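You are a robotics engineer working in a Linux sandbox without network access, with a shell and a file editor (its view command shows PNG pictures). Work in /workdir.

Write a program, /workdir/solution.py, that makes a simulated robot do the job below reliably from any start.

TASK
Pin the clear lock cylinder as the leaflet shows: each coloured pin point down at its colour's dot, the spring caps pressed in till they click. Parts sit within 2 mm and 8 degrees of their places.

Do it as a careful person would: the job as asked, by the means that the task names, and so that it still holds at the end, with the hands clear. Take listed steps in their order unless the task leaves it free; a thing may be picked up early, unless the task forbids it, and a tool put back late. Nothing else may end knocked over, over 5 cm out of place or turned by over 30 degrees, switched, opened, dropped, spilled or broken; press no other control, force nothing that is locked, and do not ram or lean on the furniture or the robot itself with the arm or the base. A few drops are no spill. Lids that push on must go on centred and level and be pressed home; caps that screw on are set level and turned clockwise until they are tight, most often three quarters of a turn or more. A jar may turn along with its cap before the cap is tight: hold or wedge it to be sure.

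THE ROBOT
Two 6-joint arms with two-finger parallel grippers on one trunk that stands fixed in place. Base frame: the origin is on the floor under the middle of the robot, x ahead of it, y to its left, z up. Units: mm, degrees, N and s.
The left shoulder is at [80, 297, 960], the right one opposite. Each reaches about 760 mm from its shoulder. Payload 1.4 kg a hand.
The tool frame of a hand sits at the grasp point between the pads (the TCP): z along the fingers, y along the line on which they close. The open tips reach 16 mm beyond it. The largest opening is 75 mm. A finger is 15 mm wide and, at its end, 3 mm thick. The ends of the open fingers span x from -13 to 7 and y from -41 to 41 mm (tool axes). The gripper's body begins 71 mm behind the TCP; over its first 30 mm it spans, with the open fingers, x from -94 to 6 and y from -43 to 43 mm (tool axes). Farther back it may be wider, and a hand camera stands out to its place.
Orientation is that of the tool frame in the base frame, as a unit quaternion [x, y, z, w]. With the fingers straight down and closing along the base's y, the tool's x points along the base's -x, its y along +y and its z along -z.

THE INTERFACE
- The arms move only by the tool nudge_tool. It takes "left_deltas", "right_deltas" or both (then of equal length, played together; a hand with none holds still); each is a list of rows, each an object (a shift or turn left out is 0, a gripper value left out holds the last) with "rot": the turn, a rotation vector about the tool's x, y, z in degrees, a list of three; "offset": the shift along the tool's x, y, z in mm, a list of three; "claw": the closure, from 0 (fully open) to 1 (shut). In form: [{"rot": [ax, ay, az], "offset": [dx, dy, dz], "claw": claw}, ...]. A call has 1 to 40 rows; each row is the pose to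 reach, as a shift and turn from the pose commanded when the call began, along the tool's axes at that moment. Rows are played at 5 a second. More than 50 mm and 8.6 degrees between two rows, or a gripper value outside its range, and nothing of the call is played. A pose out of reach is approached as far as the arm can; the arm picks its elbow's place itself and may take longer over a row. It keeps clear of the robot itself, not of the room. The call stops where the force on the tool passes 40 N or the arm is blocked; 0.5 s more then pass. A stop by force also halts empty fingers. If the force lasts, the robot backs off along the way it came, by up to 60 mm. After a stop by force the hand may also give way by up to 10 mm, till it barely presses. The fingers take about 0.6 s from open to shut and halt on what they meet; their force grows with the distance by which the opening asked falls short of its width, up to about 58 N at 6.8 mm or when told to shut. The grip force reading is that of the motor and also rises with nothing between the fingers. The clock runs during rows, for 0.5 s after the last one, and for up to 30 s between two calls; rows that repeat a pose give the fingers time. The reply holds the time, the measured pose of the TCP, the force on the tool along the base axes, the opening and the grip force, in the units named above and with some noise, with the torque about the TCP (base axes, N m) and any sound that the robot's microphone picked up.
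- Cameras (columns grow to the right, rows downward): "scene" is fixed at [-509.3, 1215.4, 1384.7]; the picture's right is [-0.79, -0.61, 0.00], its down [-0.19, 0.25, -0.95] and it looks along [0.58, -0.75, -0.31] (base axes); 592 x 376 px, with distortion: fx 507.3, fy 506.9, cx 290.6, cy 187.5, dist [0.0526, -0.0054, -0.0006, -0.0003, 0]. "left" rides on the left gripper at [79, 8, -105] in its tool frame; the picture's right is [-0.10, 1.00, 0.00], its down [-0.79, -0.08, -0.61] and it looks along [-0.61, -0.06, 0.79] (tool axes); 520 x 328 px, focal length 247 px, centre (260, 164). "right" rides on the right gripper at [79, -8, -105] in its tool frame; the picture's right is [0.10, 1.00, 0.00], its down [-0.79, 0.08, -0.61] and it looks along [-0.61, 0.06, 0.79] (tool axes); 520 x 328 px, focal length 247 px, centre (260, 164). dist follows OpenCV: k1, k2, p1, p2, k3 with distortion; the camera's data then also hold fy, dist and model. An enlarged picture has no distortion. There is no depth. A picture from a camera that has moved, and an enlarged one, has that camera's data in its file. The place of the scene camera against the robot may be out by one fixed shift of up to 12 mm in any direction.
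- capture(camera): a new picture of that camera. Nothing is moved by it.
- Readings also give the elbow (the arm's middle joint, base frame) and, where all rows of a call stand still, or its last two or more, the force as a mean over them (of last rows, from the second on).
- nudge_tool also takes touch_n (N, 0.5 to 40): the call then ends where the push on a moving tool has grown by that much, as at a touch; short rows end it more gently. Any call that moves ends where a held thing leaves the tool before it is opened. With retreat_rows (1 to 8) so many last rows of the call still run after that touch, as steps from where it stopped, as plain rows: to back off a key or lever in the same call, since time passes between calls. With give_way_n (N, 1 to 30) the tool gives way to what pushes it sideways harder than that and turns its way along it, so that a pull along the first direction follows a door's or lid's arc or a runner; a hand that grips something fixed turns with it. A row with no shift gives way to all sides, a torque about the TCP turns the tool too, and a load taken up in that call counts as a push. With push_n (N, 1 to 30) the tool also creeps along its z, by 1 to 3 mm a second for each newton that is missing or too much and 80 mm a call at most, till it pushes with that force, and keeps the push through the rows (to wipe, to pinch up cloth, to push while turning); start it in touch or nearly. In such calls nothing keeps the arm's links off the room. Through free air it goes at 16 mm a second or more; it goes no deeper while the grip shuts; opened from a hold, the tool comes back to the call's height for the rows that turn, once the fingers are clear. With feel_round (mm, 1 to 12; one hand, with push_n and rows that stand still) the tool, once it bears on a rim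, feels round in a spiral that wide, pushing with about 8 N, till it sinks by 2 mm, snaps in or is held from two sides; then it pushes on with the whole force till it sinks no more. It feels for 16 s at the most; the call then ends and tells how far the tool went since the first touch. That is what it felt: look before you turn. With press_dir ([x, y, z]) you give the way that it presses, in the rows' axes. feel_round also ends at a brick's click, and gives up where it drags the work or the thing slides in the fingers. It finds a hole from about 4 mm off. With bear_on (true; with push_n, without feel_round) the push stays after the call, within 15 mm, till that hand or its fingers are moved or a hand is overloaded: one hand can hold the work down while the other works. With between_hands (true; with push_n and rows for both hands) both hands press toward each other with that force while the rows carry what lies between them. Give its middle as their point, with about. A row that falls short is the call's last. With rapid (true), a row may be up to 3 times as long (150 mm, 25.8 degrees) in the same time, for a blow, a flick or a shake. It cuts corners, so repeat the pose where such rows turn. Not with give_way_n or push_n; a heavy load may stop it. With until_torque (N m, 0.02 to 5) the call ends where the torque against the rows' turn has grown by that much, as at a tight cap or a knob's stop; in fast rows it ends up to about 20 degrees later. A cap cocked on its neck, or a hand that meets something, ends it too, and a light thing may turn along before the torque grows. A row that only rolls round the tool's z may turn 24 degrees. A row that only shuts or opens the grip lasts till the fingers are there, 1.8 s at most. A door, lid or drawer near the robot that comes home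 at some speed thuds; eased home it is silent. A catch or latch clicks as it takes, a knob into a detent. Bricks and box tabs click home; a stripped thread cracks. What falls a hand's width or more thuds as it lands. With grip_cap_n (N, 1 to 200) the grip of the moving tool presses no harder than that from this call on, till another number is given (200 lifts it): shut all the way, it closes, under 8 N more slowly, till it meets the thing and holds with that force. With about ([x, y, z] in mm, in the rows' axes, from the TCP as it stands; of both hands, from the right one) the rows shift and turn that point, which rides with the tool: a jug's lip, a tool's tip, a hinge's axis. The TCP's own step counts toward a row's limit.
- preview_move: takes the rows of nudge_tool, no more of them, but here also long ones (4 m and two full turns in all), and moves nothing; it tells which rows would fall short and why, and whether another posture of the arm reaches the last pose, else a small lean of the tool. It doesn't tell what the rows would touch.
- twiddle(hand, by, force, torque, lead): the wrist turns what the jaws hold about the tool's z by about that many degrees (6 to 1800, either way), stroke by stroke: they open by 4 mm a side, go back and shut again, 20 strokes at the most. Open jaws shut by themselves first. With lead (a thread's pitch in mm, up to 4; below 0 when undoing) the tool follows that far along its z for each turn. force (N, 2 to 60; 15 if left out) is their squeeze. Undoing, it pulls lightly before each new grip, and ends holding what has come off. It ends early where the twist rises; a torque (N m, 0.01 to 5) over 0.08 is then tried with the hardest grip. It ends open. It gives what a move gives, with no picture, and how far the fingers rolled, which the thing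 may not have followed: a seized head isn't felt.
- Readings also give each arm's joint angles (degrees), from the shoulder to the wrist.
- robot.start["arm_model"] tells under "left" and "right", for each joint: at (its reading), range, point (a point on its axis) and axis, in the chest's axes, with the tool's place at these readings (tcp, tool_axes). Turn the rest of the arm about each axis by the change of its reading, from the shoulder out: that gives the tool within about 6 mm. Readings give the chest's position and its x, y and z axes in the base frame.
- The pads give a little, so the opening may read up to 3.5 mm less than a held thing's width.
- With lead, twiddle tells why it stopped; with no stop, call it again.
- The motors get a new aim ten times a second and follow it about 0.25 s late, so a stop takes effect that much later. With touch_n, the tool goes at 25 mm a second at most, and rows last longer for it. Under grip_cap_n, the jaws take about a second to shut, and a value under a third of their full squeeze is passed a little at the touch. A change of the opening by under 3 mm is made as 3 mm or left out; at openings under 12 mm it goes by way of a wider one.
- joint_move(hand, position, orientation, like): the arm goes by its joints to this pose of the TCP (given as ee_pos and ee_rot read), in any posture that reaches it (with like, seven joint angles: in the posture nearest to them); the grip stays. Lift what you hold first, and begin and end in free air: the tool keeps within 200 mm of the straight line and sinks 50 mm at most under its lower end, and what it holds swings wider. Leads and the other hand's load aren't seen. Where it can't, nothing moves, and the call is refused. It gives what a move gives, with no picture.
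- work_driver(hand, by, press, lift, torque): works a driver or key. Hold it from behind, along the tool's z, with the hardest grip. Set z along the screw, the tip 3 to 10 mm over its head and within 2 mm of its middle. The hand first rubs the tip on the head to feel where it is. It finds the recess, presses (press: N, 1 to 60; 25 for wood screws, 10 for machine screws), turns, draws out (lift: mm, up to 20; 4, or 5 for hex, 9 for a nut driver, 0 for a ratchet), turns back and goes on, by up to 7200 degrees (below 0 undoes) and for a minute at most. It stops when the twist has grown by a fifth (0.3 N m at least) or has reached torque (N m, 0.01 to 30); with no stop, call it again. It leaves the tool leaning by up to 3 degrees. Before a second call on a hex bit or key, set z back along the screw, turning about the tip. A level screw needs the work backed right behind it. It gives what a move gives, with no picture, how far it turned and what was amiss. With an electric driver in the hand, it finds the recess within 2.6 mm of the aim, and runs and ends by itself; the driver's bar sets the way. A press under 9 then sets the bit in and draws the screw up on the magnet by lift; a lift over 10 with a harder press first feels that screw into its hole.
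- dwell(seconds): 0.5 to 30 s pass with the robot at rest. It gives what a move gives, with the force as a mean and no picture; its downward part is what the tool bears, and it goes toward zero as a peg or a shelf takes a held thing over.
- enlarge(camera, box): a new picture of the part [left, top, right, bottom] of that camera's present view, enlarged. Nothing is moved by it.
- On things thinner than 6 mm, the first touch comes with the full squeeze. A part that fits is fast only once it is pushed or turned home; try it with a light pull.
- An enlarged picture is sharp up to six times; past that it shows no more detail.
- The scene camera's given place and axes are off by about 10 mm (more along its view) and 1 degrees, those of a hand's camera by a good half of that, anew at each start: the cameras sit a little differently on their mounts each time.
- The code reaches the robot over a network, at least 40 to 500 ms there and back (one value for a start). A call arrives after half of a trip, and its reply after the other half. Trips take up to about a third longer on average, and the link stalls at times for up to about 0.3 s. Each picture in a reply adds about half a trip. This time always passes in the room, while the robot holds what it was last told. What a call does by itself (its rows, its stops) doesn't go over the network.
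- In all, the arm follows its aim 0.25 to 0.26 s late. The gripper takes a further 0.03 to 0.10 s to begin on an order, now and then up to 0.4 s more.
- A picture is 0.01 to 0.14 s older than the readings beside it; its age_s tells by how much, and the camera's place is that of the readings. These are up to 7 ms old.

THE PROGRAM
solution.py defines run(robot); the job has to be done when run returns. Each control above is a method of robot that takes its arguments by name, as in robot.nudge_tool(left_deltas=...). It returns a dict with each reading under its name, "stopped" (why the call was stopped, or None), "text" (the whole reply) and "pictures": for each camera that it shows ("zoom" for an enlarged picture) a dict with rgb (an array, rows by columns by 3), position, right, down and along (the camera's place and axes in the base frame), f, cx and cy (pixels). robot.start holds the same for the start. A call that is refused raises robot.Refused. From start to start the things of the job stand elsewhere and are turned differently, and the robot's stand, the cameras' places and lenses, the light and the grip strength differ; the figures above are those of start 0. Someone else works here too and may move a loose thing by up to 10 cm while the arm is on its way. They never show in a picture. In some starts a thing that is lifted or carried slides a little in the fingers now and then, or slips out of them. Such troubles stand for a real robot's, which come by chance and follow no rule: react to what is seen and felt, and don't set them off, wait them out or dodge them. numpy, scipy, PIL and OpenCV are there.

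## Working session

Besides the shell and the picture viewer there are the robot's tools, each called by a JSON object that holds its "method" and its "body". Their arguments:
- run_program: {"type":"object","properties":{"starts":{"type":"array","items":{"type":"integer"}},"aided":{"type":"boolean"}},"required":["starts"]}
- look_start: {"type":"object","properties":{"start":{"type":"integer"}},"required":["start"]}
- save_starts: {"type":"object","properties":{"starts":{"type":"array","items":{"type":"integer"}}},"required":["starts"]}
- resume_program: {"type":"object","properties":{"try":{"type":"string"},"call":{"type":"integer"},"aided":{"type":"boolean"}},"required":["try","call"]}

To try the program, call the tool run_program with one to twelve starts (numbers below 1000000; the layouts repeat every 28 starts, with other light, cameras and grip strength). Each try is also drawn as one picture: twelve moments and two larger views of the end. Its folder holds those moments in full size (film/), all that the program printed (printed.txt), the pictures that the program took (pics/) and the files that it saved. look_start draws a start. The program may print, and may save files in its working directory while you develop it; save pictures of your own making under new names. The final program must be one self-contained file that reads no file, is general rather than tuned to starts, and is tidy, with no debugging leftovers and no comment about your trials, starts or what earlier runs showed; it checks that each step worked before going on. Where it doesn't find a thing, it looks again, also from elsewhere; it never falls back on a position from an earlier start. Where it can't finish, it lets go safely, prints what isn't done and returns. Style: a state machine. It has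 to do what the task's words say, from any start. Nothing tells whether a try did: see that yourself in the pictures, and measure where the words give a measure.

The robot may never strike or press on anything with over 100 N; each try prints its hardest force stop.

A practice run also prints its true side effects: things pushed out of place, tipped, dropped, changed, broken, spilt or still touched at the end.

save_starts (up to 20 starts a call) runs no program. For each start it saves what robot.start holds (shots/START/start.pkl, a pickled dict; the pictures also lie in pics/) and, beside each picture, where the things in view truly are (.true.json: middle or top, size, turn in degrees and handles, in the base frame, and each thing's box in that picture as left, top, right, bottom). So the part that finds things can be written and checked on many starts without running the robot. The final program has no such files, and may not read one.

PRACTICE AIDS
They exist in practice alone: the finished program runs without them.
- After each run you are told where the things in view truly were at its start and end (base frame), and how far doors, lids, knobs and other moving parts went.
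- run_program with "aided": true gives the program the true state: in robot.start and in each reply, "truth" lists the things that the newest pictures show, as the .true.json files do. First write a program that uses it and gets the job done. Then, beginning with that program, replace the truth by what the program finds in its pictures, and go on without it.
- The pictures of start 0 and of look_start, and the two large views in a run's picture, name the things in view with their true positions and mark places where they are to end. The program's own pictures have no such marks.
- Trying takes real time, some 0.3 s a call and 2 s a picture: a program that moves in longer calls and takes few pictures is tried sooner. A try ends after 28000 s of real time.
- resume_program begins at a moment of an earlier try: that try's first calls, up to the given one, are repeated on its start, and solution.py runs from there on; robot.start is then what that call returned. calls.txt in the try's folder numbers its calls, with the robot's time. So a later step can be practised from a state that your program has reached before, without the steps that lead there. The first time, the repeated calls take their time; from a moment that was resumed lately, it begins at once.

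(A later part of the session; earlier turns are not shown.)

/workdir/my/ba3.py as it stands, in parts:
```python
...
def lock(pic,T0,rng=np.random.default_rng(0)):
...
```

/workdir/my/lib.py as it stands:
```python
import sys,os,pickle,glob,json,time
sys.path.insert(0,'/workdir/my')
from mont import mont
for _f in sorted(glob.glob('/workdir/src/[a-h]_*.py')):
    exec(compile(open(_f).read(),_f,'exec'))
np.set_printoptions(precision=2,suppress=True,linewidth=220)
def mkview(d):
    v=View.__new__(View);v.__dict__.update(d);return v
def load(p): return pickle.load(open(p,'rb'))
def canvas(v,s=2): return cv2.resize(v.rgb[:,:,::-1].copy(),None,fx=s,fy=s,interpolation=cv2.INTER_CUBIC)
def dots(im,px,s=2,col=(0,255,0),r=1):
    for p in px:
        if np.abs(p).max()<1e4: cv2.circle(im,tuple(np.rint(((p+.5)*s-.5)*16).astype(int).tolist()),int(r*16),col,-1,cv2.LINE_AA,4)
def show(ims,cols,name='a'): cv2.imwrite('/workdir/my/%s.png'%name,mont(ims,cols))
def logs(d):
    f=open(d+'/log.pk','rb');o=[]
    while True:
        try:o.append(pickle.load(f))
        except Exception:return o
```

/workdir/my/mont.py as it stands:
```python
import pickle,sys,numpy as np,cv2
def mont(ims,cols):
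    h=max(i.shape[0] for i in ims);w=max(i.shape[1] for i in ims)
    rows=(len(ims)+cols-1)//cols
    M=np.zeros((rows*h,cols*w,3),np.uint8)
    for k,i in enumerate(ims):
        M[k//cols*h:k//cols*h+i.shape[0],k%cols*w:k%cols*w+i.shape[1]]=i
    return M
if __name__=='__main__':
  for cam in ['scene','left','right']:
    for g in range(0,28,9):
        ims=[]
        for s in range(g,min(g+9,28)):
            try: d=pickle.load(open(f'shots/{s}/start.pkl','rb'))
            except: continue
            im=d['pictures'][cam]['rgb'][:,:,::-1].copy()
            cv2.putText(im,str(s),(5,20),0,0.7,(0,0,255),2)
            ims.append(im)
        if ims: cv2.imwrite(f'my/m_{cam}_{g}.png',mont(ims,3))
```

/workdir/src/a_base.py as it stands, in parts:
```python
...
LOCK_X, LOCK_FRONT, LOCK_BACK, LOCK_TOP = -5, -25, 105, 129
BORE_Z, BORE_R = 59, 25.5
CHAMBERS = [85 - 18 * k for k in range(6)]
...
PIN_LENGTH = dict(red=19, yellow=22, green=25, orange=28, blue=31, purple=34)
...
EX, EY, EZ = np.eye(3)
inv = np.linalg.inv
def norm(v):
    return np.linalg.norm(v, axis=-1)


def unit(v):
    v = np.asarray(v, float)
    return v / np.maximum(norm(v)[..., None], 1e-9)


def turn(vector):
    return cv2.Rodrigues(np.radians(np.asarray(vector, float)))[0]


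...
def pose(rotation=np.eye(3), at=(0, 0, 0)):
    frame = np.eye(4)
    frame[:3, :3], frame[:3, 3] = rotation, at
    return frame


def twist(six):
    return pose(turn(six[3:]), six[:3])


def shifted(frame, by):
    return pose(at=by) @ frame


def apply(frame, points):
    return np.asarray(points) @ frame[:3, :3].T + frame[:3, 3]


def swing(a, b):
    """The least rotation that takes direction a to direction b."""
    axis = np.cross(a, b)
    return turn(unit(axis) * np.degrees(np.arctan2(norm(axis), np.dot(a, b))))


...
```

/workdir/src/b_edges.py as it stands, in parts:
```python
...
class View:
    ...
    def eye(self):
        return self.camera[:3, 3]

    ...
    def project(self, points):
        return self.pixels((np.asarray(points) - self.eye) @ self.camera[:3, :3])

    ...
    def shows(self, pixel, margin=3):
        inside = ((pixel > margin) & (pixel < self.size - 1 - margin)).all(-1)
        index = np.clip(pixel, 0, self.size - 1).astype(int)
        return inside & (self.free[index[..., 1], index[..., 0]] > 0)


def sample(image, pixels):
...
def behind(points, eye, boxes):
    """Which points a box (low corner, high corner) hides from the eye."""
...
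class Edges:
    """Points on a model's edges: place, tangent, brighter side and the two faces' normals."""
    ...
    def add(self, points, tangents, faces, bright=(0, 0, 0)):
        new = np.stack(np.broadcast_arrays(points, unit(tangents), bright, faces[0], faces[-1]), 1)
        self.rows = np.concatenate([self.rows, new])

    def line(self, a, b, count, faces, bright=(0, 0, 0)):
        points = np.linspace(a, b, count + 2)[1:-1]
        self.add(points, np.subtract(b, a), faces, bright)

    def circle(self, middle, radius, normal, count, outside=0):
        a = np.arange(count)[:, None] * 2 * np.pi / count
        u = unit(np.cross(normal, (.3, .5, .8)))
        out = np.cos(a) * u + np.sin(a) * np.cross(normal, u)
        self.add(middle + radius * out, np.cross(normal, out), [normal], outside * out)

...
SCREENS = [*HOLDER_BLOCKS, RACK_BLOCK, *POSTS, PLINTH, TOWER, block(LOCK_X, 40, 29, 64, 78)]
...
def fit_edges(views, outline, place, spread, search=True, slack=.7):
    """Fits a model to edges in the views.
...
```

{"method": "run_program", "body": {"starts": [20,3], "aided": true}}

```text
start 20: the program ran to its end; ended at 268 s after 137 calls; force stops 0; side effects: none; picture: runs/012_start20/film.png
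truly, at the start (base frame, mm): cylinder core middle [495.0, -304.0, 780.0], turned -90.0 degrees; giant key middle [682.0, -281.0, 780.0], turned -90.0 degrees; green key pin middle [442.0, 73.0, 763.0], turned 161.0 degrees; driver pin middle [578.0, 166.0, 761.0], turned -173.0 degrees; purple key pin middle [540.0, 85.0, 768.0], turned -90.0 degrees; driver pin middle [591.0, 135.0, 757.0], turned -92.0 degrees; orange key pin middle [538.0, 287.0, 754.0], turned 27.0 degrees; driver pin middle [593.0, 100.0, 761.0], turned 133.0 degrees; red key pin middle [476.0, 271.0, 750.0], turned 102.0 degrees; driver pin middle [632.0, 161.0, 761.0], turned 92.0 degrees; yellow key pin middle [444.0, 135.0, 762.0], turned -165.0 degrees; driver pin middle [683.0, 140.0, 761.0], turned -90.0 degrees; blue key pin middle [540.0, 140.0, 766.0], turned -90.0 degrees; driver pin middle [673.0, 112.0, 761.0], turned -103.0 degrees; spring cap middle [431.0, 3.0, 747.0], turned 160.0 degrees; spring cap middle [478.0, -24.0, 771.0], turned -90.0 degrees
truly, at the end (base frame, mm): cylinder core middle [495.0, -304.0, 780.0], turned -90.0 degrees; giant key middle [682.0, -281.0, 780.0], turned -90.0 degrees; green key pin middle [442.0, 73.0, 763.0], turned 161.0 degrees; driver pin middle [578.0, 166.0, 761.0], turned -173.0 degrees; purple key pin middle [540.0, 85.0, 768.0], turned -90.0 degrees; driver pin middle [591.0, 135.0, 757.0], turned -92.0 degrees; orange key pin middle [538.0, 287.0, 754.0], turned 27.0 degrees; driver pin middle [593.0, 100.0, 761.0], turned 133.0 degrees; red key pin middle [476.0, 271.0, 750.0], turned 102.0 degrees; driver pin middle [632.0, 161.0, 761.0], turned 92.0 degrees; yellow key pin middle [444.0, 135.0, 762.0], turned -165.0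 degrees; driver pin middle [683.0, 140.0, 761.0], turned -90.0 degrees; blue key pin middle [540.0, 140.0, 766.0], turned -90.0 degrees; driver pin middle [673.0, 112.0, 761.0], turned -103.0 degrees; spring cap middle [431.0, 3.0, 747.0], turned 160.0 degrees; spring cap middle [478.0, -24.0, 771.0], turned -90.0 degrees

start 3: the program ran to its end; ended at 206 s after 92 calls; force stops 0; side effects: none; picture: runs/012_start3/film.png
truly, at the start (base frame, mm): cylinder core middle [492.0, -418.0, 778.0], turned -159.0 degrees; giant key middle [632.0, -331.0, 780.0], turned -90.0 degrees; green key pin middle [402.0, 41.0, 763.0], turned -79.0 degrees; driver pin middle [526.0, 216.0, 750.0], turned -104.0 degrees; purple key pin middle [490.0, 35.0, 768.0], turned -90.0 degrees; driver pin middle [547.0, 75.0, 761.0], turned -132.0 degrees; orange key pin middle [458.0, 229.0, 754.0], turned -33.0 degrees; driver pin middle [525.0, 41.0, 761.0], turned 82.0 degrees; red key pin middle [429.0, 202.0, 746.0], turned 5.0 degrees; driver pin middle [659.0, 170.0, 761.0], turned 16.0 degrees; yellow key pin middle [417.0, 109.0, 762.0], turned 20.0 degrees; driver pin middle [658.0, 68.0, 761.0], turned -44.0 degrees; blue key pin middle [490.0, 90.0, 766.0], turned -90.0 degrees; driver pin middle [602.0, 5.0, 761.0], turned -140.0 degrees; spring cap middle [403.0, -16.0, 758.0], turned -88.0 degrees; spring cap middle [428.0, -74.0, 771.0], turned -90.0 degrees
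truly, at the end (base frame, mm): cylinder core middle [492.0, -418.0, 778.0], turned -159.0 degrees; giant key middle [632.0, -331.0, 780.0], turned -90.0 degrees; green key pin middle [402.0, 41.0, 763.0], turned -79.0 degrees; driver pin middle [526.0, 216.0, 750.0], turned -104.0 degrees; purple key pin middle [490.0, 35.0, 768.0], turned -90.0 degrees; driver pin middle [547.0, 75.0, 761.0], turned -132.0 degrees; orange key pin middle [458.0, 229.0, 754.0], turned -33.0 degrees; driver pin middle [525.0, 41.0, 761.0], turned 82.0 degrees; red key pin middle [429.0, 202.0, 746.0], turned 5.0 degrees; driver pin middle [659.0, 170.0, 761.0], turned 16.0 degrees; yellow key pin middle [417.0, 109.0, 762.0], turned 20.0 degrees; driver pin middle [658.0, 68.0, 761.0], turned -44.0 degrees; blue key pin middle [490.0, 90.0, 766.0], turned -90.0 degrees; driver pin middle [602.0, 5.0, 761.0], turned -140.0 degrees; spring cap middle [403.0, -16.0, 758.0], turned -88.0 degrees; spring cap middle [428.0, -74.0, 771.0], turned -90.0 degrees
CRASH ^^
    return umr_minimum(a, axis, None, out, keepdims, initial, where)
ValueError: zero-size array to reduction operation minimum which has no identity
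```

```bash
cd /workdir && grep -vE "match|^ |Trace" runs/012_start20/out.txt | cut -c1-200; grep -E "fingers|STOP" runs/012_start3/out.txt; cat > my/t.py <<'EOF'
exec(open('/workdir/my/lib.py').read())
for s in (20,3):
    Z=load(f'runs/012_start{s}/Z.pkl');print([(i,n[:4]) for i,(n,d) in enumerate(Z) if d['f']>250])
ims=[]
for s in (20,3):
    Z=load(f'runs/012_start{s}/Z.pkl')
    ims+=[d['rgb'][:,70:450,::-1] for n,d in Z if d['f']>250 and ('pin' in n or 'cap' in n)]
show(ims,4)
EOF
python3 my/t.py
```

```text
#6 kit True
#6 0.86 [-540.05  397.63  224.61]
#24 fingers 0.87 [ 1.65  0.45 -0.77  0.09 -0.4   0.45]
#28 kit True
#28 0.9 [-540.57 -195.1   205.99]
#46 fingers 0.77 [ 1.03  0.45 -0.43  0.   -0.51  0.45]
#50 driver pin 0.89 [ 0.14 -0.05 -0.99] 188.12
#53 driver pin 0.8 [ 0.75  0.01 -0.66] 194.49
#56 driver pin 0.84 [-0.01 -0.68 -0.73] 191.59
#59 spring cap 0.76 [ 0.1   0.   -0.99] 194.23
#62 spring cap 0.77 [-0.2  -0.69 -0.69] 196.16
#65 spring cap 0.64 [-0.37 -0.02 -0.93] 176.1
#69 top 0.78 [ 0.27 -0.1  -0.96] 149.28
#73 side 0.99 [ 0.98  0.03 -0.21] 200.57
#77 back 0.76 [ 0.31 -0.88 -0.37] 200.28
#82 core 0.66 [ 0.17 -0.01 -0.99] 209.54
#87 core 0.73 [ 0.82  0.01 -0.58] 214.86
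#92 head 0.6 [ 0.04  0.94 -0.34] 223.17
#95 tail 0.69 [ 0.11 -0.95 -0.29] 220.77
#98 key 0.64 [ 0.92 -0.05 -0.38] 219.29
#104 key 0.67 [ 0.14 -0.02 -0.99] 232.25
#111 front 0.69 [ 0.01  0.9  -0.43] 232.83
#115 front 0.77 [ 0.67  0.61 -0.43] 198.67
#120 touch 0 22 True 0.78 [-89.48 -99.75  26.07] depth 15.27 [-0.  0. -1.] [ 0.    0.45  0.11 -0.56  0.    0.  ] [0.6, 1.1, 6.1]
#122 touch 0 30 True 0.78 [-89.47 -99.72  26.11] depth 15.31 [-0.  0. -1.] [ 0.    1.23  0.43 -1.64  0.    0.  ] [1.6, 0.5, 8.7]
#127 touch 25 22 True 0.67 [-80.69 -70.09  27.57] depth 16.77 [-0.42  0.   -0.91] [ 0.    0.81  0.06 -1.12  0.    0.  ] [-1.6, -1.6, 8.0]
#129 touch 25 30 True 0.67 [-80.58 -70.03  27.52] depth 16.72 [-0.42  0.   -0.91] [ 0.    1.9   0.23 -2.35  0.    0.  ] [-3.8, -1.1, 11.1]
#134 touch 45 22 True 0.54 [  30.3  -170.4    26.41] depth 15.61 [-0.71 -0.   -0.71] [ 0.    0.7   0.   -0.28  0.    0.02] [-3.3, 0.5, 3.4]
#136 touch 45 30 True 0.55 [  38.81 -170.47   26.35] depth 15.55 [-0.72 -0.03 -0.69] [0.   1.24 0.   0.   0.   0.  ] [-2.6, -0.1, 4.3]
calls 137 real 169 cpu 11
#24 fingers 0.76 [ 1.76  1.92 -2.72  0.08 -0.31  0.4 ]
#46 fingers 0.76 [-1.06  0.54 -0.33  0.14  0.38 -0.37]
[(1, 'driv'), (3, 'driv'), (5, 'driv'), (7, 'spri'), (9, 'spri'), (11, 'spri'), (13, 'top'), (14, 'top'), (16, 'side'), (17, 'side'), (19, 'back'), (21, 'core'), (22, 'core'), (23, 'core'), (25, 'core'), (26, 'core'), (27, 'core'), (29, 'head'), (31, 'tail'), (33, 'key'), (34, 'key'), (35, 'key'), (36, 'key'), (38, 'key'), (39, 'key'), (40, 'key'), (41, 'key'), (43, 'fron'), (44, 'fron'), (46, 'fron')]Traceback (most recent call last):
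  File "/workdir/my/t.py", line 3, in <module>
    Z=load(f'runs/012_start{s}/Z.pkl');print([(i,n[:4]) for i,(n,d) in enumerate(Z) if d['f']>250])
  File "<string>", line 9, in load
FileNotFoundError: [Errno 2] No such file or directory: 'runs/012_start3/Z.pkl'
```

View /workdir/my/a.png

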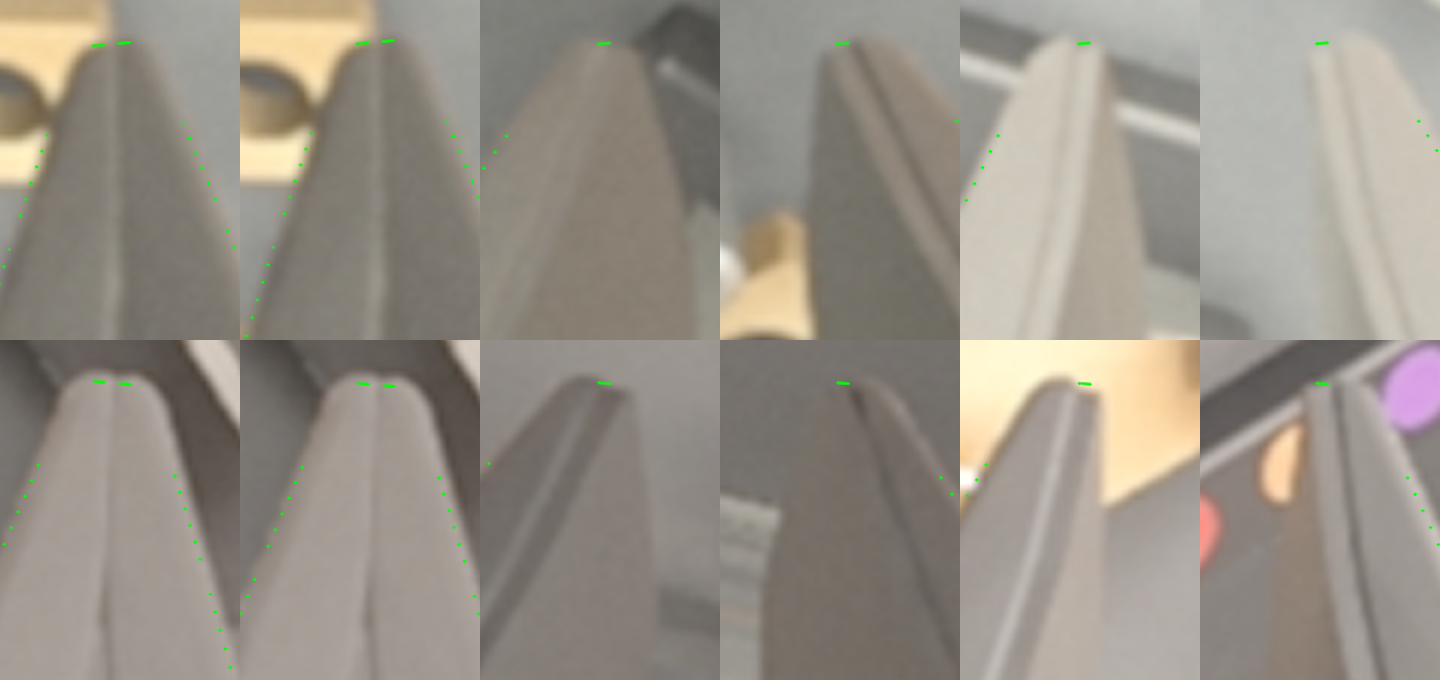

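```bash
cd /workdir && cat > my/t.py <<'EOF'
exec(open('/workdir/my/lib.py').read())
Z=load(f'runs/012_start20/Z.pkl')
ims=[d['rgb'][:,70:450,::-1] for n,d in Z if d['f']>250 and ('pin' in n or 'cap' in n)]
ims+=[cv2.imread(f)[:,70:450] for f in sorted(glob.glob('runs/012_start3/pics/*zoom.png'))[4:10]]
show(ims,4)
show([Z[i][1]['rgb'][::-1,::-1,::-1] for i in (21,22,23,25,26,27,29,31,43,44,13,17)],3,'b')
show([Z[i][1]['rgb'][::-1,::-1,::-1] for i in (33,34,35,38,39,40)],3,'c')
EOF
python3 my/t.py
```

```text
(no output)
```

View /workdir/my/a.png

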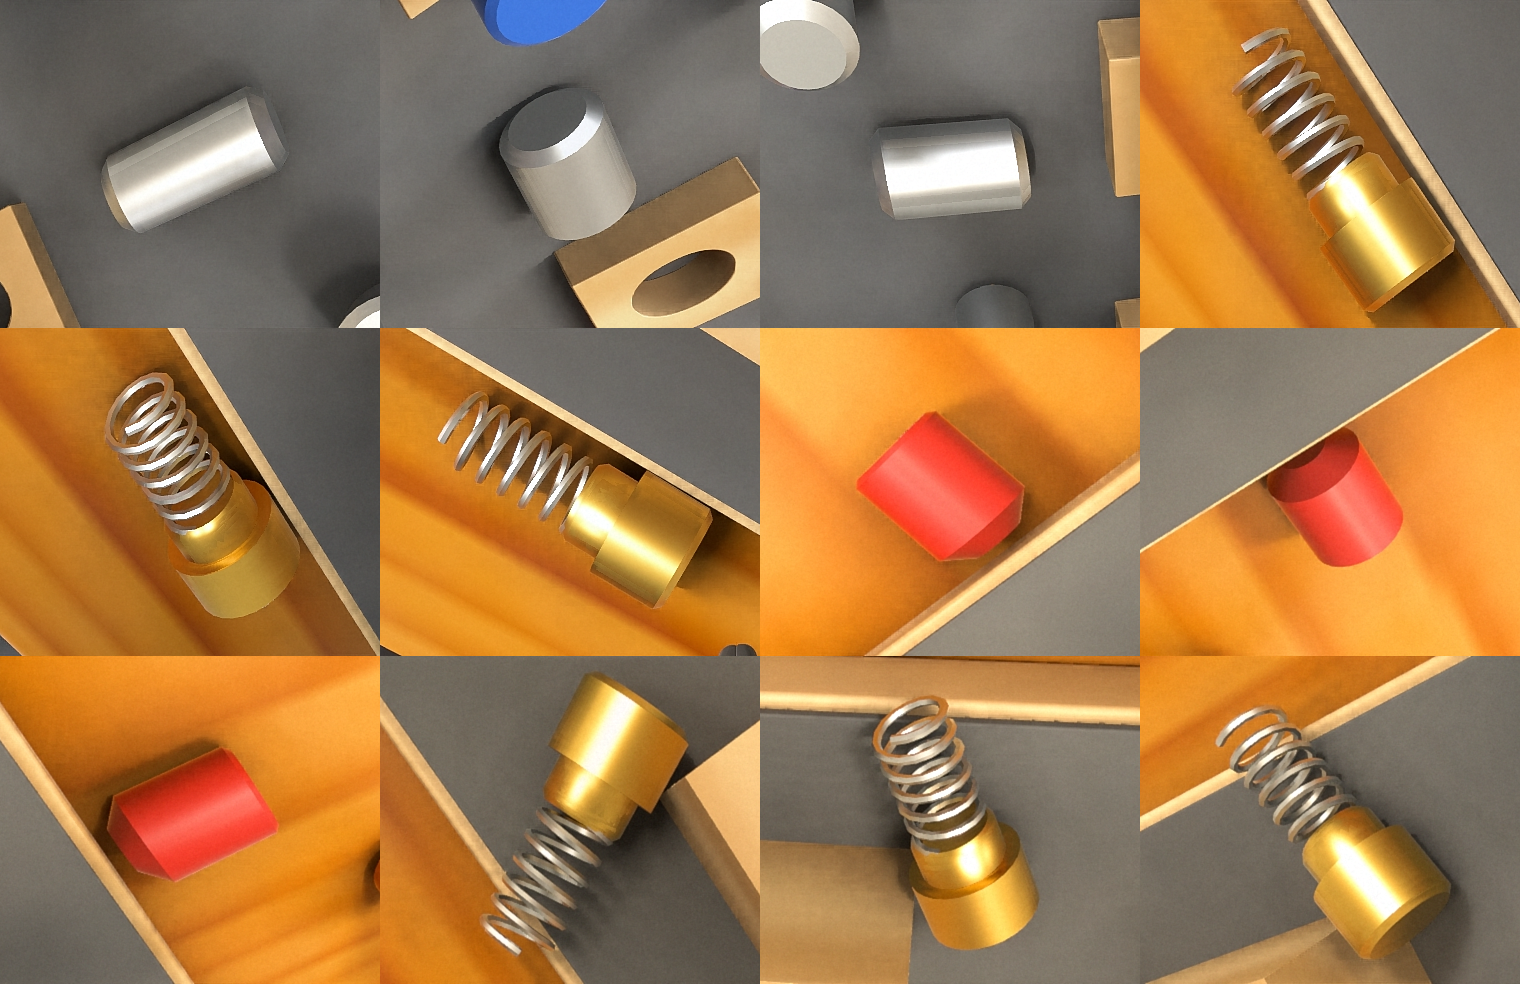

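View /workdir/my/b.png

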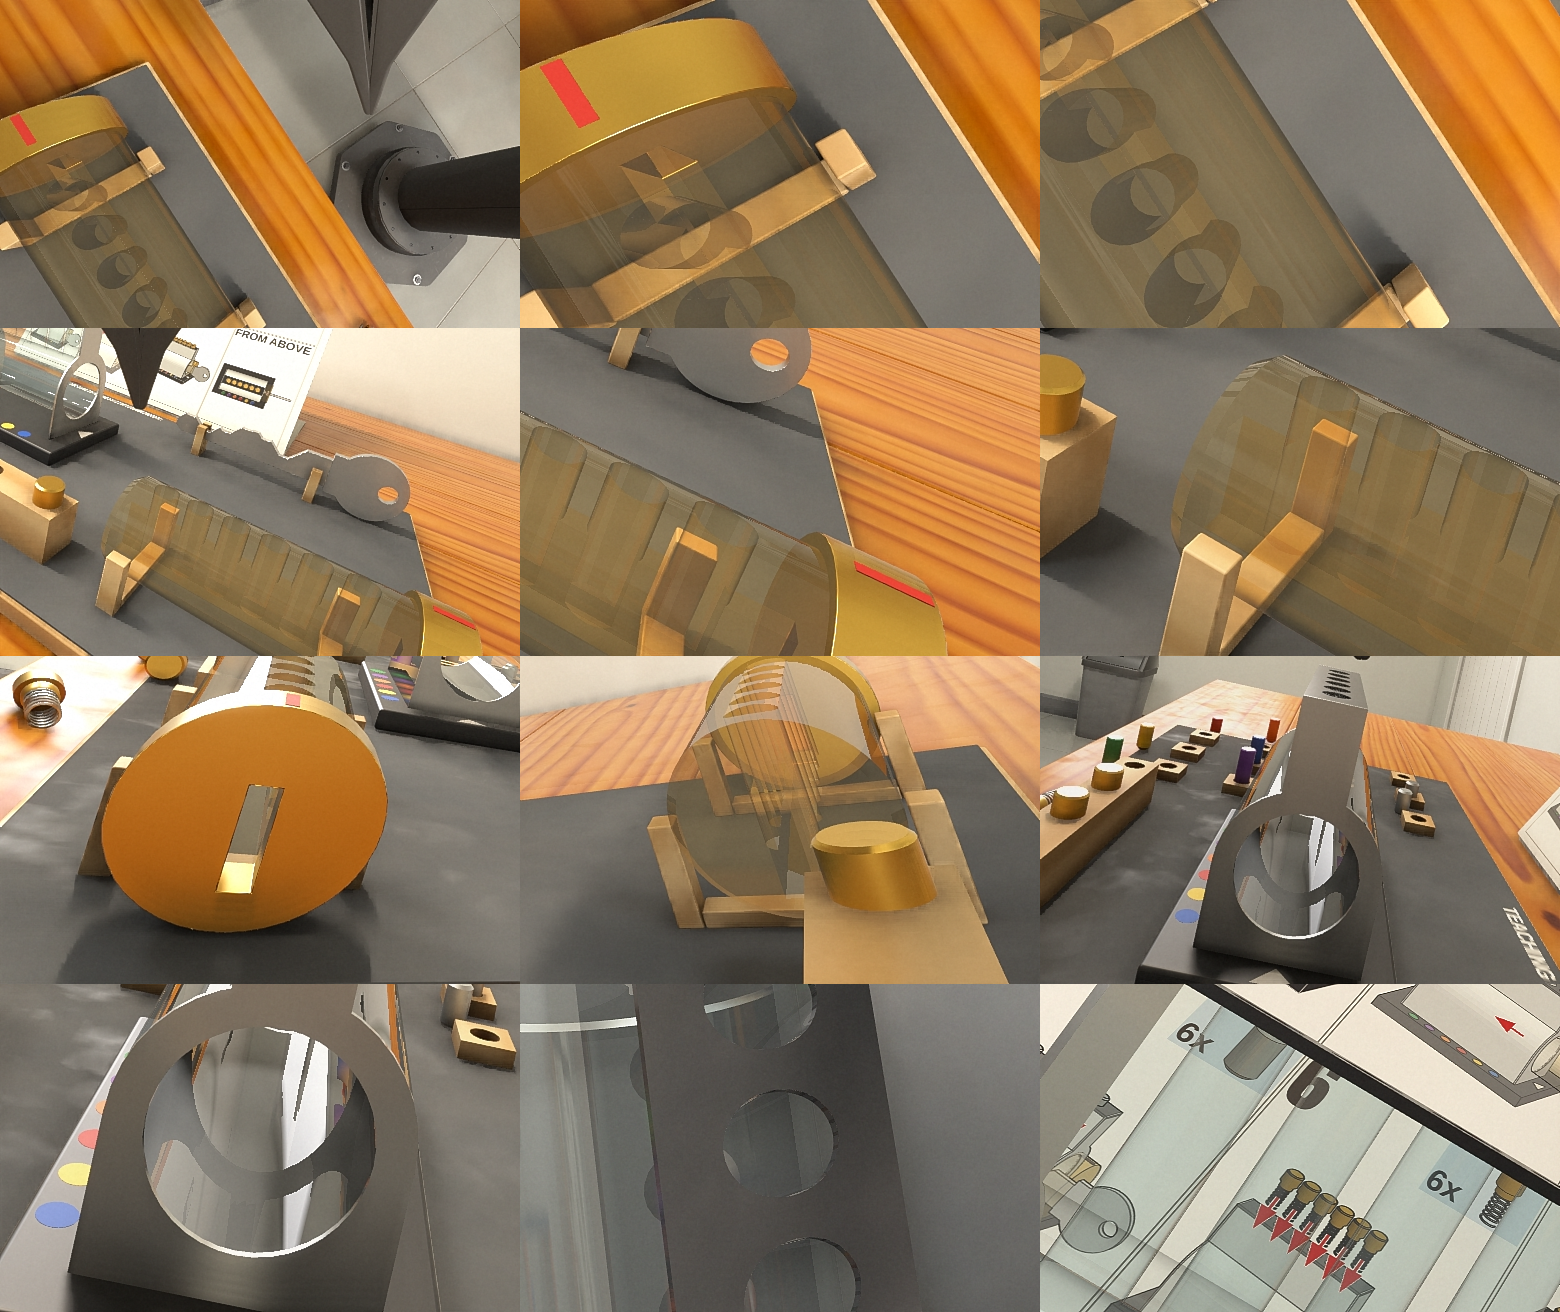

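View /workdir/my/c.png

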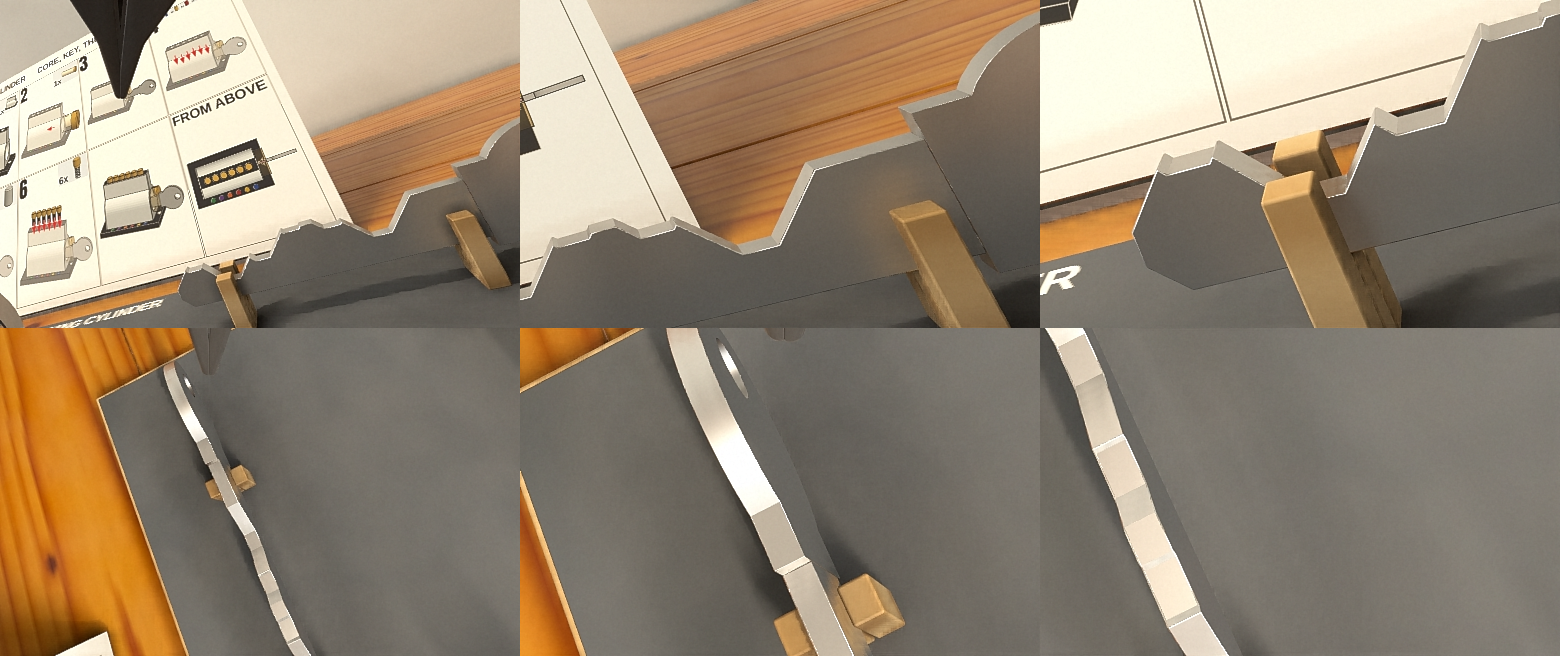

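```bash
cd /workdir && cat >> my/lib.py <<'EOF'
def ortho(views,o,u,w,ur,wr,s=4,step=10,gam=1):
    U,W=np.meshgrid(np.arange(ur[0],ur[1],1/s),np.arange(wr[1],wr[0],-1/s));P=np.array(o)+U[...,None]*u+W[...,None]*w
    im=np.zeros((*U.shape,3),np.uint8)
    for v in views:
        px=v.project(P);m=v.shows(px,0);im[m]=sample(v.rgb,px)[m][:,::-1]
    im=(255*(im/255.)**gam).astype(np.uint8)
    for a in range(-500,500,step):
        for b in range(-500,500,step):
            if ur[0]<=a<ur[1] and wr[0]<b<=wr[1]: cv2.drawMarker(im,(int((a-ur[0])*s),int((wr[1]-b)*s)),(255,255,0),0,4)
        if ur[0]<=a<ur[1]: cv2.putText(im,str(a),(int((a-ur[0])*s)-8,10),0,.33,(255,100,0))
        if wr[0]<a<=wr[1]: cv2.putText(im,str(a),(0,int((wr[1]-a)*s)+3),0,.33,(255,100,0))
    return im
EOF
cat > my/t.py <<'EOF'
exec(open('/workdir/my/lib.py').read())
Z=[mkview(d) for n,d in load(f'runs/012_start20/Z.pkl')]
a=ortho([Z[i] for i in (32,25,26,33,34,35)],(79,0,0),EY,EZ,(-290,-75),(5,75),7)
b=ortho([Z[29]],(-105,-277,0),EX,EZ,(-35,35),(5,75),7)
c=ortho([Z[43],Z[44]],(-5,-25,0),EX,EZ,(-35,35),(25,95),7)
d=ortho([Z[46]],(-5,-25,0),EX,EZ,(-35,40),(25,95),7)
cv2.imwrite('my/a.png',np.vstack([a[:,:1500],np.hstack([b[:490],c[:490],d[:490]])[:,:1500]]))
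EOF
python3 my/t.py
```

```text
(no output)
```

View /workdir/my/a.png

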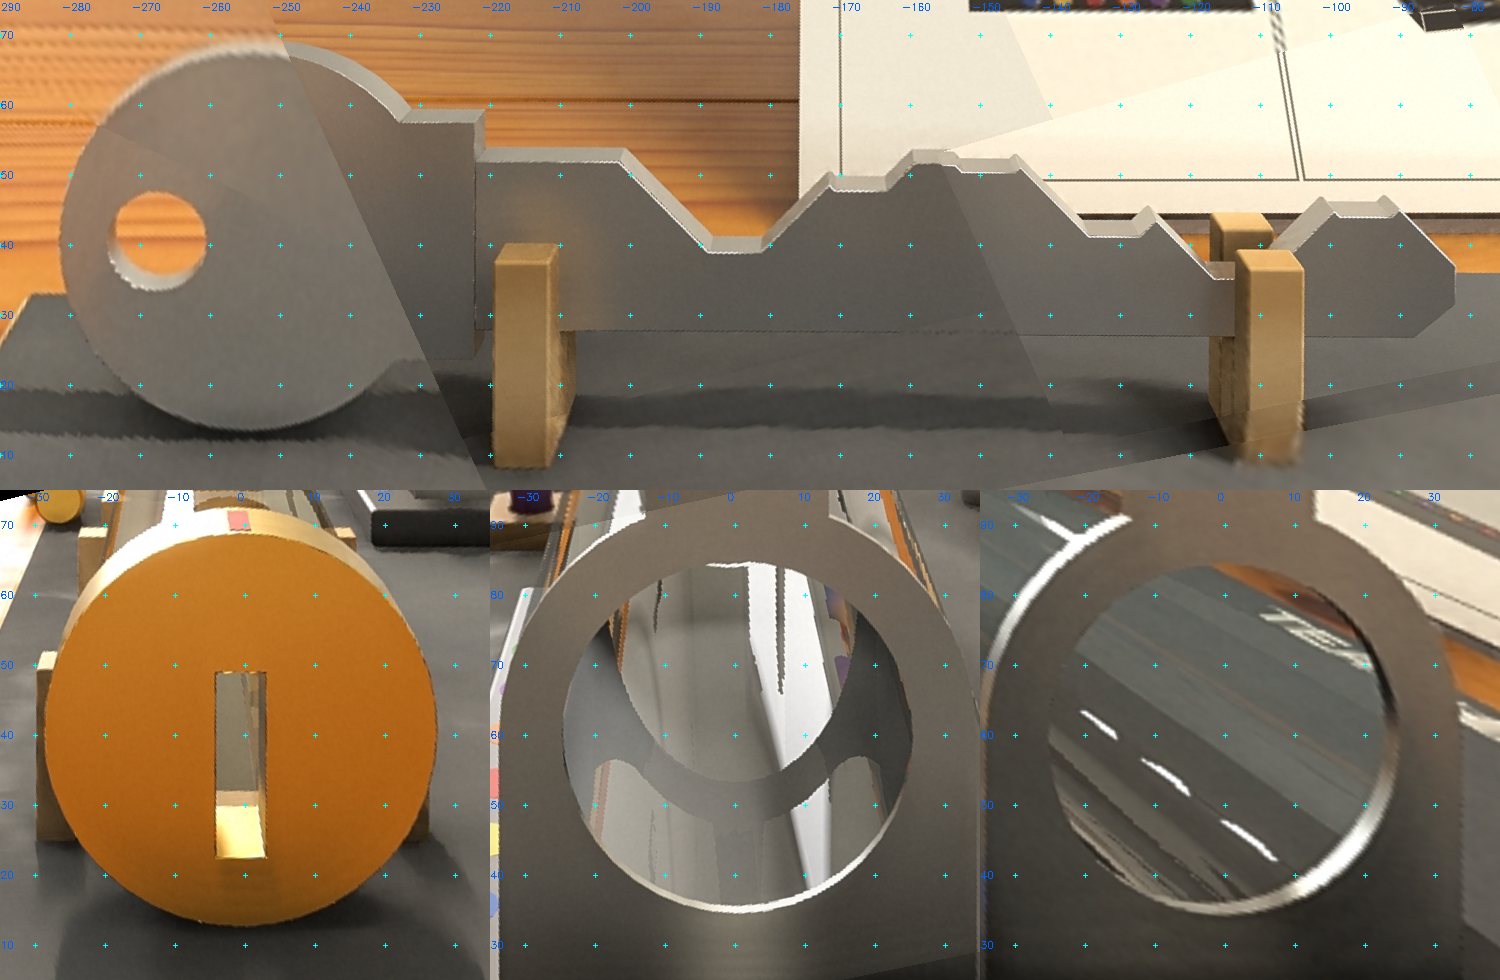

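```bash
cd /workdir && sed -i 's/^BORE_Z, BORE_R = 59, 25.5/BORE_Z, BORE_R = 59.6, 25.2/' src/a_base.py && sed -i '/^LENGTH = dict/d' src/a_base.py && cat > src/e_parts.py <<'EOF'
# ---------------------------------------------------------------- the loose parts
# A part's frame lies at the end that goes in first; z runs to its other end. For core and key,
# y is the side that must be up.

PROFILES = {colour: [(0, 2.5), (4, 6), (length - .8, 6), (length, 5.2)]
            for colour, length in PIN_LENGTH.items()}
PROFILES.update(driver=[(0, 4.5), (1.5, 6), (18.5, 6), (20, 4.5)],
                cap=[(0, 5), (20, 5), (21.2, 6), (27, 6), (27, 8), (36, 8), (37, 7)],
                core=[(0, 22), (3, 24.7), (132, 24.7), (132, 28), (146, 28)])
KEYWAY = (3.6, -18.3, 8.3)                  # half width, floor and roof
KEY_HALF, KEY_SHOULDER, KEY_LENGTH = 3, 140, 199.5
BOW, BOW_R = np.array([0, -4.7, 172.5]), 27
KEY_LINES = [((-17.4, 6), (-17.4, 140)), ((6.8, 122), (6.8, 140)), ((12.3, 140), (12.3, 151)),
             ((-21.7, 140), (12.3, 140)), ((-17.4, 6), (-13, 0)), ((-13, 0), (-7.4, 0)),
             ((-7.4, 0), (-1.4, 6))]
ALONG_BORE = turn([90, 0, 0])


def round_edges(profile, eye):
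    """The rims and flanks of a turned part that an eye sees."""
    edges = Edges()
    corners = np.array([(profile[0][0], 0), *profile, (profile[-1][0], 0)], float)
    normals = unit(np.diff(corners, axis=0))[:, ::-1] * (-1, 1)
    facing = np.arctan2(eye[1], eye[0])

    def outward(a):
        return np.stack([np.cos(facing + a), np.sin(facing + a), 0 * a], -1)

    for k, (z, radius) in enumerate(corners[1:-1]):
        out = outward(np.linspace(0, 2 * np.pi, int(14 + 1.5 * radius), endpoint=False))
        edges.add(z * EZ + radius * out, np.cross(EZ, out),
                  [up * EZ + side * out for up, side in normals[k:k + 2]])
    for (z, radius), (end, next_radius) in zip(profile, profile[1:]):
        if radius == next_radius and norm(eye[:2]) > radius:
            for out in outward(np.arccos(radius / norm(eye[:2])) * np.array([-1, 1])):
                edges.line(z * EZ + radius * out, end * EZ + radius * out,
                           int(min(end - z, 20 + (end - z) / 2) / 1.5), [eye])
    rows = edges.facing(eye)
    steps = corners[:, 1].max() * np.linspace(.1, 5, 30)
    ahead = rows[:, :1] + unit(eye - rows[:, :1]) * steps[:, None]
    inside = norm(ahead[..., :2]) < np.interp(ahead[..., 2], *corners.T) - .15
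    return rows[~inside.any(1)]


def core_edges(eye):
    edges, (half, floor, roof) = Edges(), KEYWAY
    slot = [(-half, floor, 146), (half, floor, 146), (half, roof, 146), (-half, roof, 146)]
    for a, b, count in zip(slot, slot[1:] + slot, (5, 20, 5, 20)):
        edges.line(a, b, count, [EZ])
    for side in (-1, 1):
        edges.line((1.5 * side, 28, 134), (1.5 * side, 28, 144), 12, [EY])
    return np.vstack([round_edges(PROFILES['core'], eye), edges.facing(eye)])


def key_edges(eye):
    """The key's outline, but for its cuts, which differ from lock to lock."""
    edges, side = Edges(), np.sign(eye[0]) * EX
    for a, b in KEY_LINES:
        count = 4 + int(norm(np.subtract(a, b)) / 4)
        edges.line(KEY_HALF * side + (0, *a), KEY_HALF * side + (0, *b), count, [side])
    edges.circle(KEY_HALF * side + BOW + 13 * EZ, 7, side, 20)
    a = np.radians(np.arange(-135, 136, 6))[:, None]
    out = np.cos(a) * EZ + np.sin(a) * EY
    for face in (side, -side):
        edges.add(KEY_HALF * face + BOW + BOW_R * out, np.cross(EX, out), [face, out])
    for (a, b), out in zip(KEY_LINES[1:3] + KEY_LINES[5:], (EY, EY, -EZ, EY - EZ)):
        edges.line((0, *a) - KEY_HALF * side, (0, *b) - KEY_HALF * side, 6, [out])
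    return edges.facing(eye)


class Part:
    """A loose part and its pose in the kit's frame."""

    def __init__(self, kind, frame):
        self.kind, self.frame = kind, frame
        self.small = kind not in ('core', 'key')
        self.length = KEY_LENGTH if kind == 'key' else PROFILES[kind][-1][0]

    @classmethod
    def at(cls, kind, middle, axis):
        part = cls(kind, pose(swing(EZ, unit(axis + 1e-6 * EX)), middle))
        part.frame = shifted(part.frame, -part.length / 2 * part.axis)
        return part

    @property
    def axis(self):
        return self.frame[:3, 2]

    @property
    def tip(self):
        return self.frame[:3, 3]

    @property
    def middle(self):
        return self.tip + self.length / 2 * self.axis

    def edges(self, eye):
        if self.small:
            return round_edges(PROFILES[self.kind], eye)
        return core_edges(eye) if self.kind == 'core' else key_edges(eye)

    def rods(self):
        if self.kind == 'key':
            return ([(apply(self.frame, BOW), self.frame[:3, 0], KEY_HALF, BOW_R)]
                    + [(apply(self.frame, (0, y, 75)), self.axis, 75, 4) for y in (-13, -5, 3)])
        profile = PROFILES[self.kind]
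        return [(self.tip + (z + end) / 2 * self.axis, self.axis, (end - z) / 2, max(radius, other))
                for (z, radius), (end, other) in zip(profile, profile[1:]) if end > z]

    def balls(self):
        """Balls that roughly fill the part, in its own frame."""
        if self.kind == 'key':
            return np.array([(0, y, z, 4) for y in (-13, 3) for z in range(4, 200, 12)]
                            + [(0, -28, BOW[2], 4)])
        radius = PROFILES[self.kind][-2][1]
        return np.array([(0, 0, z, radius) for z in np.linspace(radius, self.length - radius, 6)])

    def fit(self, views, spread, about=None, hidden=None):
        """The part moved to match the views, and the share of its edges that were found.

        spread is the covariance of its shift and turn in its own axes, about a point of it.
        """
        pivot = pose(at=self.length / 2 * EZ if about is None else about)

        def moved(x):
            return self.frame @ pivot @ twist(x) @ inv(pivot)

        def outline(eye, x, view):
            rows = self.edges(eye)
            points = apply(moved(x), rows[:, 0])
            seen = ~behind(points, view.eye, SCREENS)
            return rows[seen if hidden is None else seen & ~hidden(points, view.eye)]

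        x, _, share = fit_edges(views, outline, lambda x, view: inv(view.camera) @ moved(x), spread,
                                slack=.9)
        return Part(self.kind, moved(x)), share
EOF
cat >> my/lib.py <<'EOF'
def overlay(v,parts,s=1,r=.7):
    im=canvas(v,s)
    for p in parts:
        rows=p.edges(apply(inv(p.frame),v.eye));P=apply(p.frame,rows[:,0]);P=P[~behind(P,v.eye,SCREENS)];dots(im,v.project(P),s,r=r)
    return im
EOF
cat > my/t.py <<'EOF'
exec(open('/workdir/my/lib.py').read())
Z=[mkview(d) for n,d in load(f'runs/012_start20/Z.pkl')]
ims=[]
for p,idx,sh in ((Part('core',pose(ALONG_BORE,(-105,-131,40.5))),(21,22,23,25,26,27,29,31),(22,27,31)),(Part('key',pose(ALONG_BORE,(82,-82,44.8))),(25,33,34,35,38,39,40),(35,39)),
   (Part.at('cap',np.array([-169,103,7]),turn([0,0,70])@unit([1,0,.1])),(7,9,11),(7,11)),(Part.at('driver',np.array([-9,235,17]),turn([0,0,-2])@EX),(1,3,5),(1,3))):
    t=time.time();q,s=p.fit([Z[i] for i in idx],np.diag([1,1,1,1,1,1.])**2);print(p.kind,s,q.middle,q.axis,q.frame[:3,1],time.time()-t)
    ims+=[overlay(Z[i],[q]) for i in sh]
show(ims,3)
EOF
python3 my/t.py
```

```text
core 0.5328673091175584 [-105.35 -204.23   40.29] [-0.   -1.    0.01] [0.   0.01 1.  ] 0.16433095932006836
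key 0.7689211350815415 [  82.96 -181.94   44.78] [-0. -1.  0.] [-0.  0.  1.] 0.09487509727478027
cap 0.2549147964066202 [-168.47  103.39    7.12] [0.34 0.93 0.1 ] [-0.29  0.21 -0.93] 0.05409049987792969
driver 0.8416548494194913 [ -9.02 234.6   16.96] [ 1.   -0.03  0.01] [0.03 1.   0.03] 0.03710150718688965
```

View /workdir/my/a.png

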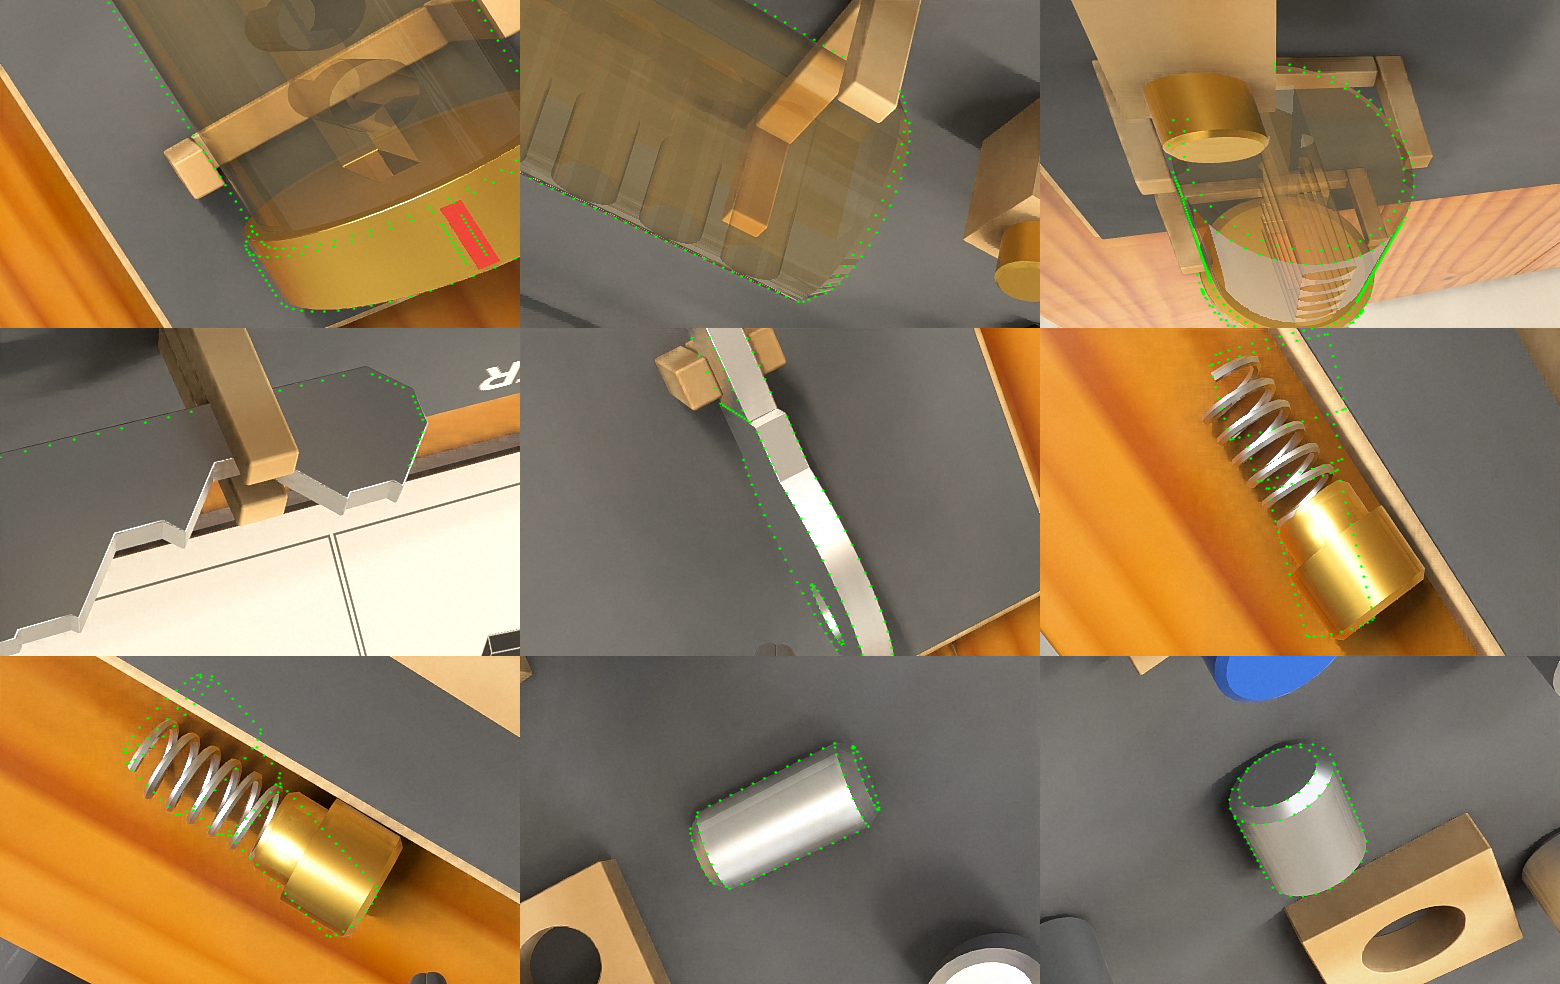

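```bash
cd /workdir && cat > my/t.py <<'EOF'
exec(open('/workdir/my/lib.py').read())
Z=[mkview(d) for n,d in load(f'runs/012_start20/Z.pkl')]
ims=[]
def opt(p,groups,mk,th,S):
    PROFILES[p.kind]=mk(th);Q=[p.fit([Z[i] for i in sum(groups,())],S)[0]]*len(groups)
    def sc(th):
        PROFILES[p.kind]=mk(th);r=[q.fit([Z[i] for i in g],np.diag([.4,.4,.4,.4,.4,1.])**2) for q,g in zip(Q,groups)];return np.mean([x[1] for x in r]),[x[0] for x in r]
    b,Q=sc(th)
    for st in (.5,.25,.25):
        for k in range(len(th)):
            for d in (-st,st):
                t=th.copy();t[k]+=d;s,q=sc(t)
                if s>b: b,th,Q=s,t,q;break
    print(th,b);sc(th);return Q
Q=opt(Part('core',pose(ALONG_BORE,(-105,-131,40.5))),[(21,22,23),(25,26,27),(29,),(31,)],lambda t:[(0,t[0]),(t[1],t[2]),(t[3],t[2]),(t[3],t[4]),(146,t[4])],np.array([22,3,24.7,130,28.]),np.eye(6))
for q in Q: print(q.middle,q.frame[:3,1])
ims+=[overlay(Z[i],[q]) for i,q in zip((22,27,29,31),Q)]
Q=opt(Part.at('cap',np.array([-169,103,7]),turn([0,0,88])@unit([1,0,.1])),[(7,),(9,),(11,)],lambda t:[(0,t[0]),(t[1],t[0]),(t[2],t[3]),(t[4],t[3]),(t[4],8),(t[5],8),(37,t[6])],np.array([5,20,21.2,6,27,36,7.]),np.diag([1,1,1,9,9,1.]))
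ims+=[overlay(Z[i],[q]) for i,q in zip((7,9),Q)]
show(ims,3)
EOF
python3 my/t.py
```

```text
[ 21.     2.    24.7  129.25  28.  ] 0.8482505059135135
[-104.53 -204.3    40.15] [-0.    0.01  1.  ]
[-104.67 -203.5    39.9 ] [0.01 0.01 1.  ]
[-105.59 -204.58   40.91] [-0.  0.  1.]
[-104.85 -206.86   39.71] [0.01 0.   1.  ]
[ 4.75 19.75 21.2   6.75 26.75 35.5   7.  ] 0.3597667419308763
```

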